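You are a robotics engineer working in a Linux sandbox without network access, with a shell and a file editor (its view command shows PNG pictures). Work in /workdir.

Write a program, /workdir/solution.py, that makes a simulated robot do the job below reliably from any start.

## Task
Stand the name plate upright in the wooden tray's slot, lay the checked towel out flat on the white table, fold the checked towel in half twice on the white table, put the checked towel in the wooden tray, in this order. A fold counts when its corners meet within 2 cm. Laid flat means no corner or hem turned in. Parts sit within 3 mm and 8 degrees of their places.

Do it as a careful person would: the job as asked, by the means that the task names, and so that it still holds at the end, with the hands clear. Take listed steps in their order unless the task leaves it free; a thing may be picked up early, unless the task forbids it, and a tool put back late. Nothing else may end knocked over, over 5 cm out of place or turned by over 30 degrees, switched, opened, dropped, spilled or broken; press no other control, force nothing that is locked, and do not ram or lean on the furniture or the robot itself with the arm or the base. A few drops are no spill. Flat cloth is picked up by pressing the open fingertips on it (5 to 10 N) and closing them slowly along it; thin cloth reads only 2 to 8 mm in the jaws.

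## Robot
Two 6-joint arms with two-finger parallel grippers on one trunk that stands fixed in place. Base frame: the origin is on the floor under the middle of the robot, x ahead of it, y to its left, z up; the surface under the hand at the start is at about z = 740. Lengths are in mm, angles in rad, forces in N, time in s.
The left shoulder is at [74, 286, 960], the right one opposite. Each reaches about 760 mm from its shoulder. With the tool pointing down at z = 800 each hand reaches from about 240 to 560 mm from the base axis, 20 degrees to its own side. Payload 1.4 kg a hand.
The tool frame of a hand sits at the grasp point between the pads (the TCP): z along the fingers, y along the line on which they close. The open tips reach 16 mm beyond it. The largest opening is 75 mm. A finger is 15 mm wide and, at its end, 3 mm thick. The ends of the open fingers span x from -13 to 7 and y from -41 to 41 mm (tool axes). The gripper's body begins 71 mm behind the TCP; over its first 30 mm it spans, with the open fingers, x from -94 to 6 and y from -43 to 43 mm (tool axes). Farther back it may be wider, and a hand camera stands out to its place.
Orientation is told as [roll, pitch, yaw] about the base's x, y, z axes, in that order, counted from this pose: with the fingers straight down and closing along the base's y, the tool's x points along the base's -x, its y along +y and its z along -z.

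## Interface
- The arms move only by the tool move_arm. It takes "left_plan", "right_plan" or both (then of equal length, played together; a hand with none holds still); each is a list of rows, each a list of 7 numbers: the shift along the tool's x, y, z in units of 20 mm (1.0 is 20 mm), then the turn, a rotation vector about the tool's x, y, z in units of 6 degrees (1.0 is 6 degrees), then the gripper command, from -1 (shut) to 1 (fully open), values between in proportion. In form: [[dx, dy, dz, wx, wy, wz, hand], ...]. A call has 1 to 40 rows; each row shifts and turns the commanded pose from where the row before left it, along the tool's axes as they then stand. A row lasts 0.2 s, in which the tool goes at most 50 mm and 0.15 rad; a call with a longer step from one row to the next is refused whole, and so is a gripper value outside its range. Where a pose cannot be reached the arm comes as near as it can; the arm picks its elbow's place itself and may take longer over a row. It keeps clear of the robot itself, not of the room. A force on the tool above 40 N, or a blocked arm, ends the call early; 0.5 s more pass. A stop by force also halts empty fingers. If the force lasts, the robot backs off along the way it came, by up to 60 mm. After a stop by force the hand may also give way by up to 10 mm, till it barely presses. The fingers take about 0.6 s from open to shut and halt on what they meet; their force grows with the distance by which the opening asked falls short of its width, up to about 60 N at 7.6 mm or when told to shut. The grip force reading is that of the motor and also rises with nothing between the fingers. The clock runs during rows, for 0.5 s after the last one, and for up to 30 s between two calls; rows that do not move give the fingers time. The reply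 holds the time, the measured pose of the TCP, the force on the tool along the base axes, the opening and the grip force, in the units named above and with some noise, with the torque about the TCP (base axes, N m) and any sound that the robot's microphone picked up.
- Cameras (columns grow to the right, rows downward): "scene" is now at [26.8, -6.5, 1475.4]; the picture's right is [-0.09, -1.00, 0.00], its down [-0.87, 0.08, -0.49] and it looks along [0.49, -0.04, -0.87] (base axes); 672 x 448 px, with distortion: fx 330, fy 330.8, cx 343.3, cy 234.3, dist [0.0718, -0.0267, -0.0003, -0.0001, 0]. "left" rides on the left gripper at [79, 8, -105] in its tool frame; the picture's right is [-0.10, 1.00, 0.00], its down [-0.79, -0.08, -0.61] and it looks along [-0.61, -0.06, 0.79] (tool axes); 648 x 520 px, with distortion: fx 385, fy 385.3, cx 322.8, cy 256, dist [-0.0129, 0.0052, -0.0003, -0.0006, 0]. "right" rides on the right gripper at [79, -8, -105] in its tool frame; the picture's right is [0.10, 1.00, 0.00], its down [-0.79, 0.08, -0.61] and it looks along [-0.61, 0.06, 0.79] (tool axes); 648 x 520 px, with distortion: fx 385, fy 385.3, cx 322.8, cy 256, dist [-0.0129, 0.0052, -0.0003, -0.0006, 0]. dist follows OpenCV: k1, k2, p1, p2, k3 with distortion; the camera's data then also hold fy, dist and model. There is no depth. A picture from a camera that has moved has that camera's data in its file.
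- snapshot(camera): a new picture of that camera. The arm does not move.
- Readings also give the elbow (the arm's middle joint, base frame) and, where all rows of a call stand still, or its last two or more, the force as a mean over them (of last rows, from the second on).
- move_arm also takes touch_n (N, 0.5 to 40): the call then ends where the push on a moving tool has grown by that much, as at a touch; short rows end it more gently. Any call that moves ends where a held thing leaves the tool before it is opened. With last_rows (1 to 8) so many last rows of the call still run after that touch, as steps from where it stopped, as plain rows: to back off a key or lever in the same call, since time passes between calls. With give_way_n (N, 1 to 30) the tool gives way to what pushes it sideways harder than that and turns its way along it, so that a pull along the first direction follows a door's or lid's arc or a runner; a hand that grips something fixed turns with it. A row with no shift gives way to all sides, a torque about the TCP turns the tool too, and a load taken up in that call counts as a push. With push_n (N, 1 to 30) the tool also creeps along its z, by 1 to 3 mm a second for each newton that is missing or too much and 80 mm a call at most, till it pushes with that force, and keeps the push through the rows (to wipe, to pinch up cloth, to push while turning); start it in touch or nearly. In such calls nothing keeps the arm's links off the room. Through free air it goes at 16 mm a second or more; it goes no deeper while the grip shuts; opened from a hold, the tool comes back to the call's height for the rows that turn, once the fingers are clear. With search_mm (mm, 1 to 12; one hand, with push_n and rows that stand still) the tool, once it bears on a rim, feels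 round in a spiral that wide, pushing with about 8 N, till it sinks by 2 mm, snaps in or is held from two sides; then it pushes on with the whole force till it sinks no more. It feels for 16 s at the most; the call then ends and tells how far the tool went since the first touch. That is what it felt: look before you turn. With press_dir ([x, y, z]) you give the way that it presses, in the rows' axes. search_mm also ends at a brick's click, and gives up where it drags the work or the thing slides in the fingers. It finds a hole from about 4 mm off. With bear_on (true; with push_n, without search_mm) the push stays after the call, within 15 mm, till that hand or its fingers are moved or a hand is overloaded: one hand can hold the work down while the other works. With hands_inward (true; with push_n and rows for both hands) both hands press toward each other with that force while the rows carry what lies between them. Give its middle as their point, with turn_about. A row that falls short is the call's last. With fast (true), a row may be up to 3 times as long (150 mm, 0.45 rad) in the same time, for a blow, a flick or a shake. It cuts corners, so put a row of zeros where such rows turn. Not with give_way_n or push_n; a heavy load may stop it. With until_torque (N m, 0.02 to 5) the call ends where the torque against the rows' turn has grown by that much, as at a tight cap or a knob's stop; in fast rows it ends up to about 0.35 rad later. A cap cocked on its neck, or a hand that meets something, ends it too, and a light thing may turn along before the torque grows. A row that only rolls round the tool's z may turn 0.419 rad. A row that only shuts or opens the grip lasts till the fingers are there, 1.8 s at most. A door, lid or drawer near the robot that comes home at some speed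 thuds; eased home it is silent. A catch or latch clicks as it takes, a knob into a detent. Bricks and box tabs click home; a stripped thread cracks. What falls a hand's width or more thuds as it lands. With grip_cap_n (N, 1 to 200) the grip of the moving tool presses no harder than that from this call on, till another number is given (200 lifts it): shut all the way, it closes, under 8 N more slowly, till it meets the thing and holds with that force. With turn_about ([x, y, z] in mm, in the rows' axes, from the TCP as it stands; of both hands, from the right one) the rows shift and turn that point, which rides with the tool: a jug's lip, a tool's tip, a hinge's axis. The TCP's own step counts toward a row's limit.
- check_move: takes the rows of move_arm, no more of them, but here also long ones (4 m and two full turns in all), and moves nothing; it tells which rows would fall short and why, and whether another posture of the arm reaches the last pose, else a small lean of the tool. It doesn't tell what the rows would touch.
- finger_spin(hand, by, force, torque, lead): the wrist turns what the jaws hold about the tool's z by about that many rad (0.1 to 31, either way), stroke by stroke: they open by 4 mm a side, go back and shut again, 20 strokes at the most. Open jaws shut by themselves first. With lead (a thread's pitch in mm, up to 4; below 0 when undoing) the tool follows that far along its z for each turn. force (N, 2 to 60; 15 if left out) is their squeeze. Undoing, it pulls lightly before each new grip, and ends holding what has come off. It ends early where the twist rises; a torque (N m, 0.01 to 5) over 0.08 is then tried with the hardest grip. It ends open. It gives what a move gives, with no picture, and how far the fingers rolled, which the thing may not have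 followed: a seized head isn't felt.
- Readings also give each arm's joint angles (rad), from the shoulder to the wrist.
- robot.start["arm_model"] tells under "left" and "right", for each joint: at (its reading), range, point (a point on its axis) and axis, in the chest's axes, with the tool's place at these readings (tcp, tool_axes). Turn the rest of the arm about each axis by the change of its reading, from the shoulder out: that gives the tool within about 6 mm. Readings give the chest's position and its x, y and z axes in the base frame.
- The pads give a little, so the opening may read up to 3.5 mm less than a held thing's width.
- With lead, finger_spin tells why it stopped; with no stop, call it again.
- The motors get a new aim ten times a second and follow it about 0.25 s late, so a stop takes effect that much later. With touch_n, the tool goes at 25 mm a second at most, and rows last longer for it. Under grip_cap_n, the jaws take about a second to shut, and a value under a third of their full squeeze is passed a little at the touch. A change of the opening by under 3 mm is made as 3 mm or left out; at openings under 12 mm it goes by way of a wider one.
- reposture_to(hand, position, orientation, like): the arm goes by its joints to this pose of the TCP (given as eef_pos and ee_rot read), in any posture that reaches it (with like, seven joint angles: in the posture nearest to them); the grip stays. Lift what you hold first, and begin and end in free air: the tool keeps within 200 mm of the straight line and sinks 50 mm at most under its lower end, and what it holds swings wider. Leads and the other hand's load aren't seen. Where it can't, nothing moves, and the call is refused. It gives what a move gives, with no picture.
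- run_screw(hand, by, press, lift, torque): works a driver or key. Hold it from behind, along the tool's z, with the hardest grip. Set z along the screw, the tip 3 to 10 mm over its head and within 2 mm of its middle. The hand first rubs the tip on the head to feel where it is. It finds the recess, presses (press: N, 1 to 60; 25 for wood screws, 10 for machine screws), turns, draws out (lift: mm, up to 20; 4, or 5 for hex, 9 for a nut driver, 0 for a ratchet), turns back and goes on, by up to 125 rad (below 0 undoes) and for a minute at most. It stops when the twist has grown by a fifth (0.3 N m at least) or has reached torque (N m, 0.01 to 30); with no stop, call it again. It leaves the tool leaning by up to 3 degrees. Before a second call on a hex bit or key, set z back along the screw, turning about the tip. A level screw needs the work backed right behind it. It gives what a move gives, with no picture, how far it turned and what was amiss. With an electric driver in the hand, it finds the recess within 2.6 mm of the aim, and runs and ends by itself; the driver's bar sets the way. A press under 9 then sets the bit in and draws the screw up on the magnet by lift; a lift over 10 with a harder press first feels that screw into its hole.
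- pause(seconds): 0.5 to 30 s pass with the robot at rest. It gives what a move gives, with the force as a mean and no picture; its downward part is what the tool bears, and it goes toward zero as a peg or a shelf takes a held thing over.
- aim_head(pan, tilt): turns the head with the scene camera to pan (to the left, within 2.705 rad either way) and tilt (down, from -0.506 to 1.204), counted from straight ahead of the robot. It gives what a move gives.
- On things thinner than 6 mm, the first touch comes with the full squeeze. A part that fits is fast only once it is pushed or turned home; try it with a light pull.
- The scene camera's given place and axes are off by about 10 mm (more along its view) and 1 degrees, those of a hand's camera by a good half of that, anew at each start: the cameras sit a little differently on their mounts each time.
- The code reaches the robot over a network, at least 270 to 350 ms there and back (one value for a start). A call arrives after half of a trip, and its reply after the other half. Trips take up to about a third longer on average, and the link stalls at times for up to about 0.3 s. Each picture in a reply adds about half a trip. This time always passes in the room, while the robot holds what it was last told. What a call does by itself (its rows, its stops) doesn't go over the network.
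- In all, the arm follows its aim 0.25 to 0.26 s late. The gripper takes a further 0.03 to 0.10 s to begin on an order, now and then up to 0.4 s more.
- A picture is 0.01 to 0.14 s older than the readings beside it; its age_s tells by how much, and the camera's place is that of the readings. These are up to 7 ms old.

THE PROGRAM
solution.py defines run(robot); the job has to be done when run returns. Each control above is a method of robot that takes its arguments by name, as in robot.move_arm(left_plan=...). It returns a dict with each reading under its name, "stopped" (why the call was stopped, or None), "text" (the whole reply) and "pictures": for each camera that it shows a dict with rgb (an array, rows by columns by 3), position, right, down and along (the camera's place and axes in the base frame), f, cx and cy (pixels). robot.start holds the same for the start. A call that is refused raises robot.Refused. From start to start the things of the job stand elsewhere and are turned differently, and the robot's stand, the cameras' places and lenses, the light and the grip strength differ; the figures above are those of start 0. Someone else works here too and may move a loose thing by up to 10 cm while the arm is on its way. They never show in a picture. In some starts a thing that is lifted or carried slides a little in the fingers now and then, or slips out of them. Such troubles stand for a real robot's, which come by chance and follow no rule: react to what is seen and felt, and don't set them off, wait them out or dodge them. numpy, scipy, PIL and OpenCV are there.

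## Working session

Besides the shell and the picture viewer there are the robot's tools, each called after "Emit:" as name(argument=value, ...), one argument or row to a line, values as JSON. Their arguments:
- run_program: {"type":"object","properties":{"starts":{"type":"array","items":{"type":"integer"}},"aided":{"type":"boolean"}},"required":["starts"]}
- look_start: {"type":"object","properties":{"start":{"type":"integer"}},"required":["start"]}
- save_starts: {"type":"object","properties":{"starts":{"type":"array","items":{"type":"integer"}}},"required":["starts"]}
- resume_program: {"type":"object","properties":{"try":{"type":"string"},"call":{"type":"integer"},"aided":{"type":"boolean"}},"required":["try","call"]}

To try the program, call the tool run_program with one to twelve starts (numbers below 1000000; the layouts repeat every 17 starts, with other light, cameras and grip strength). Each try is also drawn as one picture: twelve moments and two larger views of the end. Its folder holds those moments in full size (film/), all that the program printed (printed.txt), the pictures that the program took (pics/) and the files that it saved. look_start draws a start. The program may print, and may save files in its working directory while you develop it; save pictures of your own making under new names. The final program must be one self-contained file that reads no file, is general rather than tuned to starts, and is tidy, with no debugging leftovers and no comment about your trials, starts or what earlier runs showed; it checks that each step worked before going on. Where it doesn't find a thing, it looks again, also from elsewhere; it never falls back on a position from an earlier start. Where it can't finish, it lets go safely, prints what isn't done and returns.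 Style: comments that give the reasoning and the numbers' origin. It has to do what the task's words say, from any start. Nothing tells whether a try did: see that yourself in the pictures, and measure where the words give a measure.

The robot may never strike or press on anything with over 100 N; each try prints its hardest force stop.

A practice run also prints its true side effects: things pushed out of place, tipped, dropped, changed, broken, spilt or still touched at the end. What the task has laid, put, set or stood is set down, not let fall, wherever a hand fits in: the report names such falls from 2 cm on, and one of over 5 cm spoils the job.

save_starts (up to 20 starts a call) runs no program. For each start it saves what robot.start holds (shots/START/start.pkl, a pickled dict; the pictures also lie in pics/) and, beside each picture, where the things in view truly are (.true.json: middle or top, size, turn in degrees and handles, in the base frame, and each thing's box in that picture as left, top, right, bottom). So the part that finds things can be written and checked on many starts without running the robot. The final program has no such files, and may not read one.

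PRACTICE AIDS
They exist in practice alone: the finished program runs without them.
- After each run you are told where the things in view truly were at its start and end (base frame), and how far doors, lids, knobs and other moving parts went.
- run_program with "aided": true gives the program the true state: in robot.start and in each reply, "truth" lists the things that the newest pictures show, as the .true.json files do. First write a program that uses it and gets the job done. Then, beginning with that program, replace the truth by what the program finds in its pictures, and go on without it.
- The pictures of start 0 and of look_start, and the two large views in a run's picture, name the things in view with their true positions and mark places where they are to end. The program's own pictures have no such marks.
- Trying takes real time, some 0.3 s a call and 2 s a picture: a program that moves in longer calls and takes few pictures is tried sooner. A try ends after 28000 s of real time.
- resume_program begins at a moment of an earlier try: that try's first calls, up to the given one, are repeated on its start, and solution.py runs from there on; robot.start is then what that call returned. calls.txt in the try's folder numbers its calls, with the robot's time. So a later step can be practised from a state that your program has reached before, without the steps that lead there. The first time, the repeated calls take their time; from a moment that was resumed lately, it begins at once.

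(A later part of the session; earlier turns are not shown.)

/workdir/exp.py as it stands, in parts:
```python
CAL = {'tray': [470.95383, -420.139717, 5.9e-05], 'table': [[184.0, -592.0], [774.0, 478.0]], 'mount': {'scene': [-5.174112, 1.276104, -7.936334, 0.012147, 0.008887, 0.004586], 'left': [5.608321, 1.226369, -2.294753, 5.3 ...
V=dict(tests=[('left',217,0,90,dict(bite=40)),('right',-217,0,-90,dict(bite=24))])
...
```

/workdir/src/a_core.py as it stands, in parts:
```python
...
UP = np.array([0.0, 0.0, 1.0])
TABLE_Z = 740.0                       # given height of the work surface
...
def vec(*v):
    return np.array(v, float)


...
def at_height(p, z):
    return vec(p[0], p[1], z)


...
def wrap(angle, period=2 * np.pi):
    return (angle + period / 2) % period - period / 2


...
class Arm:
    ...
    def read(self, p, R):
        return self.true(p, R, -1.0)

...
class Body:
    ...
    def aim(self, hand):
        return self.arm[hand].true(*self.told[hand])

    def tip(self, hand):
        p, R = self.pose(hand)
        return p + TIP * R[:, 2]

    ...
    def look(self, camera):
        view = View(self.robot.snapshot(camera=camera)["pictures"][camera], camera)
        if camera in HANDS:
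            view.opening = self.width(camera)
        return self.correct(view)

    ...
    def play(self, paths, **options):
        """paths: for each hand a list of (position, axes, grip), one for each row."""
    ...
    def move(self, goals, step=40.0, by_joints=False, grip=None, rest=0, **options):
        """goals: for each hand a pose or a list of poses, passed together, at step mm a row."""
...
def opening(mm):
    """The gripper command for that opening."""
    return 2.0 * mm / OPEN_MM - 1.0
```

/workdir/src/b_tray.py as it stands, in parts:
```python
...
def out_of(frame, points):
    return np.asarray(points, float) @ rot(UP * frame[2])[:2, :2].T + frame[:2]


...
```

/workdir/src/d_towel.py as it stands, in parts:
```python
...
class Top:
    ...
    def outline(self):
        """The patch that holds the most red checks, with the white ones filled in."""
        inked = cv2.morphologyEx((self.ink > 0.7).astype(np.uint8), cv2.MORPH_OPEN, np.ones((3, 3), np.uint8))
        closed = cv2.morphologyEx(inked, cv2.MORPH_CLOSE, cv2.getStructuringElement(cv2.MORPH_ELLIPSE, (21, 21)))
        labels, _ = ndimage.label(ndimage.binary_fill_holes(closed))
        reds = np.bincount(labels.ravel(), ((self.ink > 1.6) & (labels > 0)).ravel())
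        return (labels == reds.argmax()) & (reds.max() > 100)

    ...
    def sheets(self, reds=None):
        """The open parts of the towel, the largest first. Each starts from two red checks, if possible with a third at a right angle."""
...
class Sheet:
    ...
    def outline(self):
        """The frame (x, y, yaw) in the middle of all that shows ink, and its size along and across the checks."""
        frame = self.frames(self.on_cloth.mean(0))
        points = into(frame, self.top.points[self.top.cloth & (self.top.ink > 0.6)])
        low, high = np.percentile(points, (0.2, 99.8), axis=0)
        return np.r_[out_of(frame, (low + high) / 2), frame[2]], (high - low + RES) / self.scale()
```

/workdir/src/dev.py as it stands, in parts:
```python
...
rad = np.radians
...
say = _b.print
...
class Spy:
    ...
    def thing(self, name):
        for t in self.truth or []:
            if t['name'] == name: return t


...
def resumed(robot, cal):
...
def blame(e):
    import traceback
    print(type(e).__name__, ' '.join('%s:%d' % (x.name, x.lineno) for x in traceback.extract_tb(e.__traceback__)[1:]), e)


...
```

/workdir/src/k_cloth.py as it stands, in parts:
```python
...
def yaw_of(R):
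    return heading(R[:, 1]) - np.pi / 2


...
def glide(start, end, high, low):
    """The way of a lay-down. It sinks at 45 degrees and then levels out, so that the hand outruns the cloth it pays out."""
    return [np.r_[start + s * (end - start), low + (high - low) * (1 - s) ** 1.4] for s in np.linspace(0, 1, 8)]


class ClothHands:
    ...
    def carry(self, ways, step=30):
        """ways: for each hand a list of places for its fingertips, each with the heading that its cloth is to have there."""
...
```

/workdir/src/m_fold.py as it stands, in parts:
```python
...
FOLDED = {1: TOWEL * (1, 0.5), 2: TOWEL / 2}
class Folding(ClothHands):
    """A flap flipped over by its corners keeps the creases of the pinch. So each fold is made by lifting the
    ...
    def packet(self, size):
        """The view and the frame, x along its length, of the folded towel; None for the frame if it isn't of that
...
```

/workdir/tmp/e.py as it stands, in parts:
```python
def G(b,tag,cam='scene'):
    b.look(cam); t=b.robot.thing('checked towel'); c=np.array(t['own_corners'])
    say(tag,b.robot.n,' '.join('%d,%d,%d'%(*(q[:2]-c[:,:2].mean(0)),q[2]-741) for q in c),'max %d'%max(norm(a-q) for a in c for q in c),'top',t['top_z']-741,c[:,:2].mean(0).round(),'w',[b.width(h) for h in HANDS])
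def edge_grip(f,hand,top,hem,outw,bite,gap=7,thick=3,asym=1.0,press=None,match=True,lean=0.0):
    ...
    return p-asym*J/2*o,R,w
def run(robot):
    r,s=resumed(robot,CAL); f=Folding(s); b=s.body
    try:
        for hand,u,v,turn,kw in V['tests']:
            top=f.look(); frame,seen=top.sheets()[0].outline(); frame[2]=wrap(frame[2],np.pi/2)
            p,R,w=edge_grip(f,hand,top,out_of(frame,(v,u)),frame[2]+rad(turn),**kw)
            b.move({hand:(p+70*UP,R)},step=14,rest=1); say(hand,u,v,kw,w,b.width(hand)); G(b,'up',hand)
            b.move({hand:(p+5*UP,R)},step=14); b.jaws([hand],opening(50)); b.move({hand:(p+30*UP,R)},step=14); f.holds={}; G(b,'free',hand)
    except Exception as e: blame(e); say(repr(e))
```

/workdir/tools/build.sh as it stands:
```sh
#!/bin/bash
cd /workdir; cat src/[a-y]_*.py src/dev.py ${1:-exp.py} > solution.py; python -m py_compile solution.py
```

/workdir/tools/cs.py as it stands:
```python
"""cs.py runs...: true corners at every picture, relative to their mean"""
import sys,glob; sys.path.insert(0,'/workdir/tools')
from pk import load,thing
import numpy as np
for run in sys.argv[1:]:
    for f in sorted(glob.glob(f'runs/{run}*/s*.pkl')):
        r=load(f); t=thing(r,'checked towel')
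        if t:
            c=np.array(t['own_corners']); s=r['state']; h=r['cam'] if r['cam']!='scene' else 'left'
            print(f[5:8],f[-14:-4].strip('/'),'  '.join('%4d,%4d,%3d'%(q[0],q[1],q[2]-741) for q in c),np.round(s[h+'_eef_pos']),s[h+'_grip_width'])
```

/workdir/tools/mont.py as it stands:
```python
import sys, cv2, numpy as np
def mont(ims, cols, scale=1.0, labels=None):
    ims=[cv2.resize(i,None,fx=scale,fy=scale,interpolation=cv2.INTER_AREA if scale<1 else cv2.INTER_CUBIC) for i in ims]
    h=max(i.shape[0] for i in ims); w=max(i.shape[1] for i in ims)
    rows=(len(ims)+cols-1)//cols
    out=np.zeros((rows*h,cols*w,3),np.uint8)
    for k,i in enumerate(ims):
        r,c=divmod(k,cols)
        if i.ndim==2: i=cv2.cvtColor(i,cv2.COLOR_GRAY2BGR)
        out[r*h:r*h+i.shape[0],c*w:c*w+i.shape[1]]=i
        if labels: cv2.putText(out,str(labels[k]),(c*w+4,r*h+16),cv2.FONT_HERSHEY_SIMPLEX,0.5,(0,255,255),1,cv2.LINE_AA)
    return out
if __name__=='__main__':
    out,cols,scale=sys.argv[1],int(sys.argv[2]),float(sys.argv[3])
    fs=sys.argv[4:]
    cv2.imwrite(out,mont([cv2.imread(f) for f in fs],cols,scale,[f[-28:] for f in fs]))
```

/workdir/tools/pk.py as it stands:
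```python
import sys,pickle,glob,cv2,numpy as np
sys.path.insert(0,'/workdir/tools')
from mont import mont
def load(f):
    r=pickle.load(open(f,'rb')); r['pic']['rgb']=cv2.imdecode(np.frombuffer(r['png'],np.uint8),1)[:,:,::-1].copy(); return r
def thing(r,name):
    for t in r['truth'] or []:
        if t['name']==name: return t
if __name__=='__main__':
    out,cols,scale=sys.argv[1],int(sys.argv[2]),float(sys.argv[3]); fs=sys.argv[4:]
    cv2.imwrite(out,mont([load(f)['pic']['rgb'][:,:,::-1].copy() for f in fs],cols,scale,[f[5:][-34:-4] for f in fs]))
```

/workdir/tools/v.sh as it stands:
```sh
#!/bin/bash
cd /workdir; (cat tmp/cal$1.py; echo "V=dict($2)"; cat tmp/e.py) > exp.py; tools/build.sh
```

View /workdir/tmp/a.png

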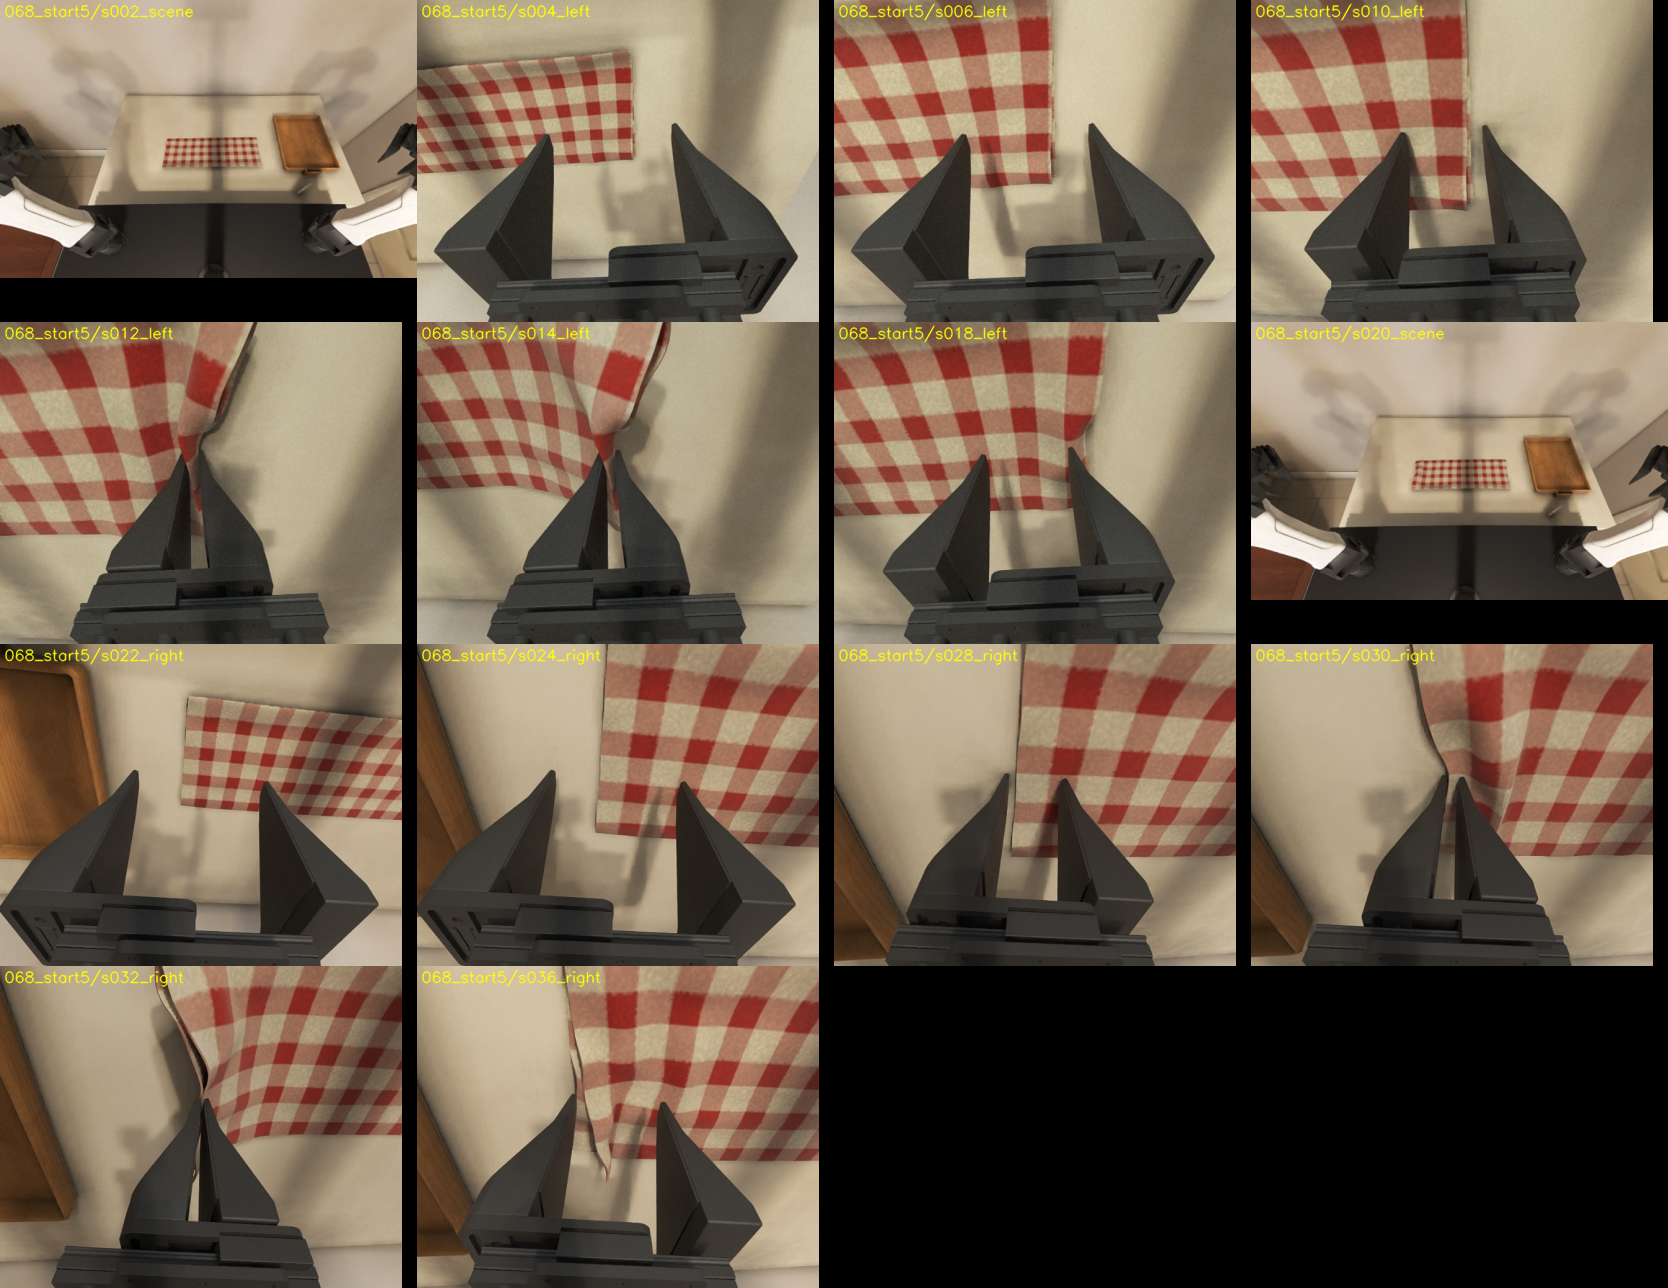

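```bash
cd /workdir
python - <<'E'
s=open('/workdir/tmp/e.py').read()
head=s[:s.index('def run')]
open('/workdir/tmp/head.py','w').write(head)
open('/workdir/tmp/e.py','w').write(head+'''def run(robot):
    r,s=resumed(robot,CAL); f=Folding(s); b=s.body; hand='left'
    try:
        top=f.look(); frame,seen=top.sheets()[0].outline(); frame[2]=wrap(frame[2],np.pi/2); BITE=V.get('bite',40)
        p,R,w=edge_grip(f,hand,top,out_of(frame,(V.get('v',0),217)),frame[2]+rad(90),BITE); say('w',w)
        ahead=yaw_of(R); point=p[:2]
        x=420; L=440-BITE; Y=V.get('y',200); T=TABLE_Z
        f.carry({hand:[(at_height(point,T+60),ahead),(vec(x,60,T+330),0.0),(vec(x,Y,T+L+25),0.0)]},step=30); b.now=r.pause(seconds=1.0); G(b,'hang')
        way=[vec(x,Y-a,T+z) for a,z in V.get('down',[(60,L-25),(290,L-215)])]
        f.carry({hand: [(tip, 0.0) for tip in way]}, step=20); G(b,'half'); 
        t=b.robot.thing('checked towel'); c=np.array(t['own_corners']); low=c[np.argsort(c[:,2])[:2]].mean(0); say('low',low,b.tip(hand))
        end=vec(low[0]-80+V.get('dx',0),low[1]-V.get('short',32),T+14); start=way[-1]
        arc=[vec(start[0]+(end[0]-start[0])*k,start[1]+(end[1]-start[1])*np.sin(k*np.pi/2)**V.get('e',1.0),end[2]+(start[2]-end[2])*np.cos(k*np.pi/2)**V.get('g',1.3)) for k in np.linspace(0,0.999,8)[1:]]
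        f.carry({hand: [(tip, 0.0) for tip in arc]}, step=15); G(b,'over',hand)
        p,R=b.aim(hand); b.play({hand:[(p+vec(0,k*4,-min(k,2)*3),R,opening(8+k*8)) for k in range(1,7)]}); G(b,'open',hand)
        p,R=b.aim(hand); b.move({hand:(p+50*UP,R)},step=15); f.holds={}; G(b,'free',hand)
        top,frame=f.packet(FOLDED[2]); G(b,'end')
        frame,seen=top.sheets()[0].outline(); frame[2]=wrap(frame[2],np.pi/2); 
        t=b.robot.thing('checked towel'); c=np.array(t['own_corners'])
        p,R,w=edge_grip(f,hand,top,vec(frame[0],c[:,1].max()),frame[2]+rad(90),V.get('bite2',44),thick=7); say('w',w)
        point=p[:2]
        f.carry({hand:[(at_height(point,T+60),0),(vec(x,point[1]-100,T+230),0.0)]},step=20); G(b,'hang',hand); G(b,'hang')
        f.carry({hand:[(tip,0) for tip in glide(vec(x,point[1]-100),vec(x,point[1]+110),T+195,T+16)]},step=20); G(b,'down',hand)
        p,R=b.aim(hand); b.play({hand:[(p+vec(0,k*4,-min(k,2)*3),R,opening(8+k*8)) for k in range(1,7)]})
        p,R=b.aim(hand); b.move({hand:(p+50*UP,R)},step=15); f.holds={}; G(b,'free',hand); f.packet(FOLDED[2])
    except Exception as e: blame(e); say(repr(e))
    say(V,open('log.txt').read().split('\\n')[-2])
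''')
E
tools/v.sh 57_5 "bite=40"
```

```text
(no output)
```

Emit:
resume_program(
  try="057_start5",
  call=152,
  aided=true,
)

```text
start 5: the program ran to its end; ended at 423 s after 52 calls; force stops 0; side effects: none; picture: runs/069_start5/film.png
truly, at the start (base frame, mm): name plate middle [238.0, -357.0, 768.0], turned -58.0 degrees; checked towel middle [447.0, 238.0, 759.0], its own corners [[408.0, 245.0, 741.0], [339.0, 164.0, 770.0], [445.0, 144.0, 741.0], [608.0, 287.0, 741.0]], 30% lying open; white table top [480.0, -55.0, 740.0], turned -90.0 degrees; linen tray top [470.0, -420.0, 746.0], turned -90.0 degrees; wooden tray middle [461.0, -420.0, 755.0], turned -90.0 degrees
truly, at the end (base frame, mm): name plate middle [238.0, -357.0, 768.0], turned -58.0 degrees; checked towel middle [428.0, 158.0, 749.0], its own corners [[504.0, 220.0, 742.0], [494.0, 232.0, 741.0], [418.0, 325.0, 741.0], [428.0, 320.0, 752.0]], 29% lying open; white table top [480.0, -55.0, 740.0], turned -90.0 degrees; linen tray top [470.0, -420.0, 746.0], turned -90.0 degrees; wooden tray middle [461.0, -420.0, 755.0], turned -90.0 degrees
w 7.4
hang 18 18,9,40 1,18,31 -9,-14,447 -9,-14,465 max 435 top 465.0 [460. 247.] w [7.4, 52.3]
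half 20 10,129,0 -2,138,0 -4,-135,204 -4,-132,217 max 346 top 217.0 [478.  68.] w [7.4, 52.3]
low [482.  201.5 741. ] [422.6 -89.3 930.2]
over 22 23,-5,0 11,5,0 -20,-2,14 -14,2,26 max 45 top 38.0 [472. 203.] w [7.4, 52.3]
open 24 23,-10,0 12,0,0 -22,1,0 -14,7,13 max 47 top 29.0 [471. 208.] w [55.8, 52.3]
free 26 23,-10,0 12,0,0 -22,1,0 -13,7,9 max 47 top 31.0 [472. 208.] w [55.8, 52.3]
end 29 23,-10,0 12,0,0 -22,1,0 -13,7,9 max 47 top 31.0 [472. 208.] w [55.8, 52.3]
w 7.8
hang 44 38,57,0 27,68,0 -28,-63,226 -38,-63,256 max 295 top 256.0 [460. 136.] w [3.1, 52.3]
hang 45 38,57,0 27,68,0 -28,-63,226 -38,-63,256 max 295 top 256.0 [460. 136.] w [3.1, 52.3]
down 47 39,-33,1 29,-21,0 -31,28,19 -37,26,50 max 108 top 50.0 [465. 254.] w [3.1, 52.3]
free 50 43,-54,1 33,-42,0 -43,50,0 -33,45,11 max 135 top 27.0 [461. 274.] w [56.2, 52.3]
{'bite': 40} #52 t423 FOLD [425. 178.] -69.0 [265. 187.] 26 true -10,88,1 -25,83,0 -139,46,0 -131,53,11 gaps [15, 15, 126, 120, 135, 110]
```

```bash
cd /workdir; python tools/pk.py tmp/a.png 5 0.52 $(ls runs/069_start5/s*.pkl | tail -n +4); cat runs/069_start5/log.txt
```

```text
   offset [-6.  0.] 0.98 240
   offset [-4. -2.] 0.98 70
   level l -0.11
   level l -0.09
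   level l -0.08
   level l 0.11
#28 t386 FOLD [443.  95.] 109.0 [224. 180.] 23 true 80,-83,0 94,-76,0 106,-43,0 109,-54,9 gaps [15, 14, 42, 35, 47, 28]
   offset [-8. -6.] 0.95 240
  settle l 9 0.6
   offset [-6. -6.] 0.95 70
   level l -0.19
   level l -0.13
   level l -0.11
   level l -0.02
#52 t423 FOLD [425. 178.] -69.0 [265. 187.] 26 true -10,88,1 -25,83,0 -139,46,0 -131,53,11 gaps [15, 15, 126, 120, 135, 110]
```

View /workdir/tmp/a.png

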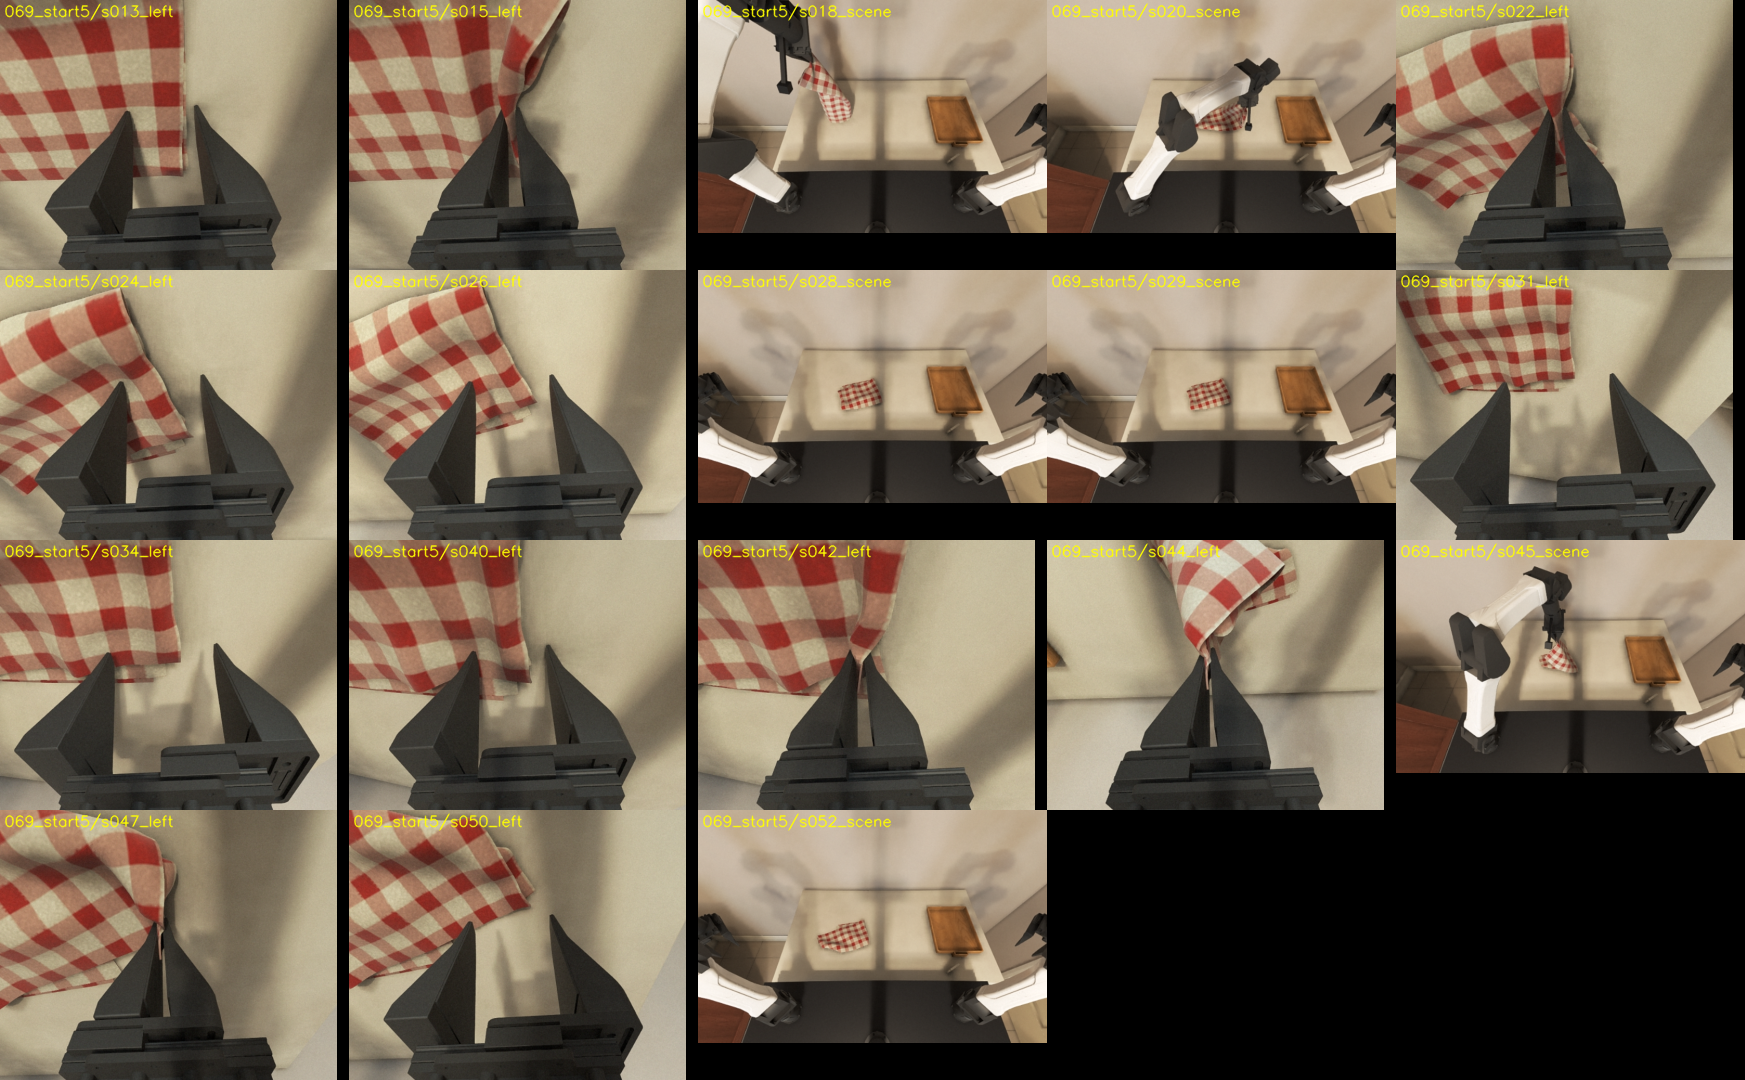

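```bash
cd /workdir; grep -h FOLD runs/056*/log.txt runs/056*/printed.txt; for i in 5 8 9 13; do echo $i; grep -E "FOLD" -A6 runs/057_start$i/log.txt | grep -E "FOLD|^#[0-9]+ [lr] "; done; python tools/cs.py 056 061 063 | cut -c1-120; python tools/cs.py 021 | cut -c1-120 | tail -30
```

```text
#2 t436 FOLD [424.  98.] -89.0 [438. 159.] 44 true 204,79,0 184,83,2 -231,75,2 -228,71,0 gaps [20, 5, 433, 416, 436, 413]
#20 t482 FOLD [451.   3.] 181.0 [230. 162.] 23 true -106,55,0 -58,31,0 -117,62,0 -116,48,0 gaps [53, 14, 12, 66, 13, 60]
#38 t536 FOLD [ 457. -279.] -2.0 [0. 0.] None true 123,-43,6 86,-5,6 124,-73,6 125,-48,8 gaps [53, 25, 5, 77, 30, 58]
5
#152 t338 FOLD [426.   4.] 90.0 [434. 158.] 44 true -217,-72,1 -216,-69,0 217,-63,0 212,-69,2 gaps [3, 8, 430, 434, 435, 429]
#162 l 424,2 y0 w8.6 c0 d202 r0.3 M0.00 z3 F8
#169 t382 FOLD [461.  -5.] 150.0 [229. 215.] 7 true -89,34,0 53,-8,0 -49,-31,0 -88,-29,0 gaps [149, 39, 64, 105, 77, 143]
#180 l 548,0 y-34 w2.7 c3 d18 r0.3 M-0.05 z5 F6
8
#148 t340 FOLD [430.   1.] 88.0 [434. 156.] 44 true -223,-64,3 -221,-63,1 212,-63,0 213,-67,2 gaps [3, 4, 437, 434, 436, 435]
#157 l 425,1 y-1 w1.9 c2 d203 r-0.1 M-0.06 z3 F9
#162 t380 FOLD [438.  17.] -89.0 [386. 169.] 16 true 198,56,3 198,55,1 -186,57,0 -187,62,2 gaps [2, 5, 386, 385, 385, 386]
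#171 l 354,171 y0 w3.4 c3 d131 r0.9 M-0.03 z2 F9
9
#135 t304 FOLD [417.  -2.] -91.0 [442. 157.] 41 true 215,53,0 207,72,1 -221,73,1 -216,67,0 gaps [20, 7, 432, 429, 438, 424]
#145 r 419,0 y-1 w3.2 c1 d195 r-0.0 M-0.06 z3 F8
#152 t347 FOLD [452.  -4.] -3.0 [225. 163.] 13 true 112,60,0 92,73,5 79,92,2 105,68,0 gaps [24, 35, 10, 23, 46, 14]
#163 r 339,11 y87 w2.4 c2 d189 r-2.5 M-0.11 z3 F10
#168 t378 FOLD [457. -12.] -6.0 [226. 166.] 15 true 110,60,0 87,75,5 78,92,2 104,67,0 gaps [27, 35, 9, 19, 44, 19]
#177 r 345,9 y84 w2.9 c2 d185 r-2.4 M0.06 z3 F10
#184 t423 FOLD [ 515. -377.] -1.0 [0. 0.] None true 129,44,6 94,92,7 101,66,7 126,33,6 gaps [58, 41, 11, 26, 35, 66]
13
#155 t348 FOLD [433.  99.] -91.0 [438. 156.] 44 true 213,75,0 204,79,5 -223,73,1 -218,69,0 gaps [11, 6, 432, 428, 437, 423]
#166 l 427,106 y0 w8.5 c1 d206 r0.2 M0.13 z2 F8
#173 t397 FOLD [476.  -6.] 247.0 [234. 201.] 10 true -60,-24,5 54,53,0 110,80,0 -65,40,0 gaps [139, 180, 65, 62, 201, 121]
056 s002_scene  506,-106,  0   510, -86,  2   498, 330,  2   494, 327,  0 [242. 525. 979.] 52.2
056 s004_left  506,-106,  0   510, -86,  2   498, 330,  2   494, 327,  0 [357. 105. 907.] 75.1
056 s006_left  506,-106,  0   510, -86,  2   498, 330,  2   494, 327,  0 [426. 112. 789.] 75.1
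056 s020_scene  558, -51,  0   510, -28,  0   569, -58,  0   568, -44,  0 [248. 525. 979.] 68.4
056 s022_right  558, -51,  0   510, -28,  0   569, -58,  0   568, -44,  0 [364. -59. 908.] 75.1
056 s024_right  558, -51,  0   510, -28,  0   569, -58,  0   568, -44,  0 [360.  29. 787.] 75.1
056 s038_scene  579,-325,  6   543,-286,  6   579,-355,  6   581,-330,  8 [247. 524. 979.] 68.4
061 s002_scene  500,-213,  1   497,-212,  0   488, 222,  0   494, 217,  2 [248. 521. 976.] 51.9
061 s008_left  500,-202,  1   497,-201,  0   489, 201,  0   495, 196,  2 [428.  10. 758.] 3.5
061 s010_left  508,-147,  1   505,-146,  0   496, 137,  0   502, 133,  3 [428.  10. 864.] 3.5
061 s012_left  567, -45, 30   586, -60, 29   618, -82, 65   631, -75, 70 [606.   4. 996.] 3.5
061 s013_scene  578, -51, 28   597, -61, 27   626, -82, 64   638, -75, 70 [606.   4. 996.] 3.5
061 s015_left  550, -76,  0   560, -65,  0   536, -64,  4   539, -59,  7 [352.   2. 774.] 3.5
061 s019_left  543, -75,  0   558, -63,  0   534, -63,  3   538, -58,  7 [328.   4. 816.] 51.9
061 s021_scene  543, -75,  0   558, -63,  0   534, -63,  3   538, -58,  7 [253. 522. 980.] 51.9
063 s002_scene  500,-213,  1   497,-212,  0   488, 222,  0   494, 217,  2 [248. 521. 976.] 51.9
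063 s008_left  499,-201,  1   496,-200,  0   488, 203,  0   494, 198,  2 [428.  10. 758.] 3.5
063 s011_left  501, 193, 40   501, 209, 35   505, 245, 70   497, 259, 73 [ 419.  220. 1004.] 3.5
063 s012_scene  499, 187, 41   500, 204, 35   506, 240, 69   498, 254, 73 [ 419.  220. 1004.] 3.5
063 s014_left  502, 142,  0   491, 156,  0   495, 131,  4   491, 134,  7 [422. -54. 776.] 3.5
063 s018_left  500, 148,  0   488, 161,  0   493, 137,  4   489, 139,  7 [420. -73. 813.] 52.3
063 s020_scene  500, 148,  0   488, 161,  0   493, 137,  4   489, 139,  7 [251. 523. 980.] 52.3
021 s003_right  532,-162,  6   498,-173, 15   506, 260,  0   490, 263,  0 [437.  49. 760.] 43.7
021 s006_right  527,-143,  6   493,-153, 15   499, 241,  0   484, 245,  0 [433.  46. 777.] 2.7
021 s009_scene  520, -27, 44   491, -30, 44   484,   2, 43   456,   5, 31 [250. 517. 979.] 20.1
021 s010_right  513, -34, 43   489, -29, 43   481,   2, 43   455,   6, 31 [ 432.    0. 1001.] 2.7
021 s017_right  544, -17,  5   543, -53, 16   518, -42,  0   543, -76,  0 [326. -81. 776.] 2.7
021 s020_right  544, -17,  6   544, -53, 16   518, -43,  0   543, -76,  0 [306. -82. 859.] 20.1
021 s022_scene  544, -17,  6   544, -53, 16   518, -43,  0   543, -76,  0 [251. 521. 982.] 20.1
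021 s025_right  544, -17,  6   544, -53, 16   519, -43,  0   543, -76,  0 [350. -81. 760.] 44.1
021 s028_right  526,  -9,  5   525, -44, 18   505, -36,  0   531, -67,  0 [350. -83. 790.] 6.8
021 s030_scene  487,   6,107   497, -14,113   478,  -5, 80   466, -21, 93 [251. 521. 982.] 20.1
021 s038_right  497,-315, 11   500,-345, 25   510,-332, 12   502,-359, 10 [ 324. -423.  880.] 14.1
021 s040_scene  497,-315, 11   500,-345, 25   510,-332, 12   502,-359, 10 [251. 521. 982.] 20.1
```

```bash
cd /workdir; cat tmp/head.py > tmp/e.py; cat >> tmp/e.py <<'E'
def run(robot):
    r,s=resumed(robot,CAL); f=Folding(s); b=s.body; hand='right'
    try:
        top=f.look(); frame,seen=top.sheets()[0].outline(); frame[2]=wrap(frame[2],np.pi/2); BITE=V.get('bite',24); VV=V.get('v',0)
        p,R,w=edge_grip(f,hand,top,out_of(frame,(VV,-217)),frame[2]-rad(90),BITE); say('w',w)
        ahead=yaw_of(R); x,y=p[:2]; T=TABLE_Z
        f.carry({hand:[(vec(x,y+10,T+60),ahead),(vec(x,y+40,T+200),ahead)]},step=20); G(b,'up',hand); G(b,'up')
        t=b.robot.thing('checked towel'); c=np.array(t['own_corners']); low=c[np.argsort(c[:,2])[:2]].mean(0); say('low',low,b.tip(hand))
        end=vec(low[0]-75+VV,low[1]-V.get('short',20),T+14); start=vec(x,y+40,T+200)
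        arc=[vec(start[0]+(end[0]-start[0])*k,start[1]+(end[1]-start[1])*np.sin(k*np.pi/2)**V.get('e',1.0),end[2]+(start[2]-end[2])*np.cos(k*np.pi/2)**V.get('g',1.3)) for k in np.linspace(0,0.999,8)[1:]]
        f.carry({hand: [(tip, ahead) for tip in arc]}, step=15); G(b,'over',hand)
        p,R=b.aim(hand); b.play({hand:[(p+vec(0,k*4,-min(k,2)*3),R,opening(8+k*8)) for k in range(1,7)]}); G(b,'open',hand)
        p,R=b.aim(hand); b.move({hand:(p+50*UP,R)},step=15); f.holds={}; G(b,'free',hand)
        top,frame=f.packet(FOLDED[2])
    except Exception as e: blame(e); say(repr(e))
    say(V,open('log.txt').read().split('\n')[-2])
E
tools/v.sh 57_5 "bite=24"
```

```text
(no output)
```

Emit:
resume_program(
  try="057_start5",
  call=152,
  aided=true,
)

```text
start 5: the program ran to its end; ended at 378 s after 24 calls; force stops 0; side effects: none; picture: runs/070_start5/film.png
truly, at the start (base frame, mm): name plate middle [238.0, -357.0, 768.0], turned -58.0 degrees; checked towel middle [447.0, 238.0, 759.0], its own corners [[408.0, 245.0, 741.0], [339.0, 164.0, 770.0], [445.0, 144.0, 741.0], [608.0, 287.0, 741.0]], 30% lying open; white table top [480.0, -55.0, 740.0], turned -90.0 degrees; linen tray top [470.0, -420.0, 746.0], turned -90.0 degrees; wooden tray middle [461.0, -420.0, 755.0], turned -90.0 degrees
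truly, at the end (base frame, mm): name plate middle [238.0, -357.0, 768.0], turned -58.0 degrees; checked towel middle [417.0, 62.0, 744.0], its own corners [[481.0, 170.0, 744.0], [482.0, 163.0, 746.0], [488.0, 170.0, 741.0], [494.0, 165.0, 741.0]], 26% lying open; white table top [480.0, -55.0, 740.0], turned -90.0 degrees; linen tray top [470.0, -420.0, 746.0], turned -90.0 degrees; wooden tray middle [461.0, -420.0, 755.0], turned -90.0 degrees
w 2.7
up 14 1,-163,196 -1,-165,193 -3,166,0 3,161,2 max 384 top 201.0 [491.   4.] w [51.9, 2.7]
up 15 1,-163,196 -1,-165,193 -3,166,0 3,161,2 max 384 top 201.0 [491.   4.] w [51.9, 2.7]
low [491.  168.5 742. ] [ 431.7 -151.3  937.4]
over 17 -3,2,16 -8,-6,24 3,3,0 9,0,2 max 29 top 27.0 [484. 166.] w [51.9, 2.7]
open 19 -5,3,3 -4,-4,5 1,3,0 8,-2,0 max 14 top 19.0 [486. 167.] w [51.9, 56.2]
free 21 -5,3,3 -4,-4,5 1,3,0 7,-2,0 max 14 top 19.0 [486. 167.] w [51.9, 56.2]
{'bite': 24} #24 t377 FOLD [421.  59.] 90.0 [210. 158.] 20 true 110,-59,3 103,-60,5 110,-66,0 105,-72,0 gaps [7, 7, 14, 10, 7, 13]
```

```bash
cd /workdir; python tools/pk.py tmp/a.png 4 0.55 $(ls runs/070_start5/s*.pkl | tail -n +4)
```

```text
(no output)
```

View /workdir/tmp/a.png

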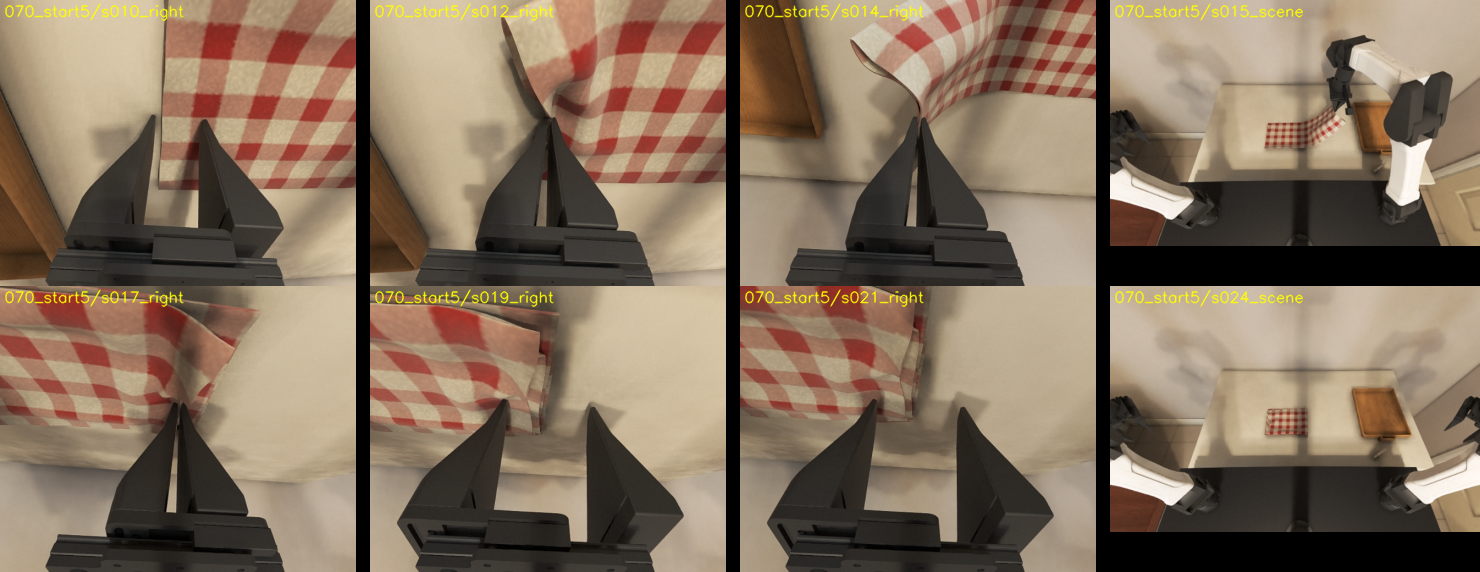

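```bash
cd /workdir; tail -3 runs/070_start5/calls.txt; cp tmp/e.py tmp/eC.py;  cat tmp/head.py > tmp/e.py; cat >> tmp/e.py <<'E'
def run(robot):
    r,s=resumed(robot,CAL); f=Folding(s); b=s.body; hand='left'
    try:
        top=f.look(); frame,seen=top.sheets()[0].outline(); frame[2]=wrap(frame[2],np.pi/2); BITE=V.get('bite',24); VV=V.get('v',0)
        p,R,w=edge_grip(f,hand,top,out_of(frame,(VV,V.get('u',107))),frame[2]+rad(90),BITE,thick=V.get('thick',7)); say('w',w)
        ahead=yaw_of(R); x,y=p[:2]; T=TABLE_Z
        f.carry({hand:[(vec(x,y+10,T+60),ahead)]},step=20); G(b,'up',hand)
        f.carry({hand:[(vec(x,y-60,T+250),ahead)]},step=20); G(b,'hang',hand)
        f.carry({hand:[(tip,ahead) for tip in glide(vec(x,y-60),vec(x,y+170),T+210,T+16)]},step=20); G(b,'down',hand)
        p,R=b.aim(hand); b.play({hand:[(p+vec(0,k*4,-min(k,2)*3),R,opening(8+k*8)) for k in range(1,7)]})
        p,R=b.aim(hand); b.move({hand:(p+50*UP,R)},step=15); f.holds={}; G(b,'free',hand); f.packet(FOLDED[2])
    except Exception as e: blame(e); say(repr(e))
    say(V,open('log.txt').read().split('\n')[-2])
E
tools/v.sh 57_5 "bite=24"
```

```text
174 376.0 s move_arm
175 377.1 s reposture_to
176 377.5 s snapshot
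```

Emit:
resume_program(
  try="070_start5",
  call=176,
  aided=true,
)

```text
start 5: the program ran to its end; ended at 413 s after 23 calls; force stops 0; side effects: none; picture: runs/071_start5/film.png
truly, at the start (base frame, mm): name plate middle [238.0, -357.0, 768.0], turned -58.0 degrees; checked towel middle [447.0, 238.0, 759.0], its own corners [[408.0, 245.0, 741.0], [339.0, 164.0, 770.0], [445.0, 144.0, 741.0], [608.0, 287.0, 741.0]], 30% lying open; white table top [480.0, -55.0, 740.0], turned -90.0 degrees; linen tray top [470.0, -420.0, 746.0], turned -90.0 degrees; wooden tray middle [461.0, -420.0, 755.0], turned -90.0 degrees
truly, at the end (base frame, mm): name plate middle [238.0, -357.0, 768.0], turned -58.0 degrees; checked towel middle [412.0, 214.0, 751.0], its own corners [[479.0, 323.0, 743.0], [485.0, 320.0, 743.0], [407.0, 133.0, 742.0], [483.0, 320.0, 741.0]], 25% lying open; white table top [480.0, -55.0, 740.0], turned -90.0 degrees; linen tray top [470.0, -420.0, 746.0], turned -90.0 degrees; wooden tray middle [461.0, -420.0, 755.0], turned -90.0 degrees
w 3.1
up 14 -6,-1,52 5,-11,58 9,7,0 -8,4,34 max 61 top 75.0 [475. 180.] w [3.1, 56.2]
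hang 16 13,11,260 34,0,265 -24,-32,34 -22,21,226 max 240 top 265.0 [442. 102.] w [3.1, 56.2]
down 18 14,50,9 23,42,24 -54,-142,2 17,48,0 max 204 top 36.0 [461. 276.] w [3.1, 56.2]
free 21 15,49,2 21,46,2 -56,-141,1 19,46,0 max 203 top 28.0 [464. 274.] w [55.8, 56.2]
{'bite': 24} #23 t412 FOLD [416. 222.] 88.0 [208. 159.] 19 true 103,-58,2 101,-64,2 -89,5,1 101,-62,0 gaps [6, 201, 5, 202, 203, 2]
```

```bash
cd /workdir; python tools/pk.py tmp/a.png 4 0.55 $(ls runs/071_start5/s*.pkl | tail -n +3)
```

```text
(no output)
```

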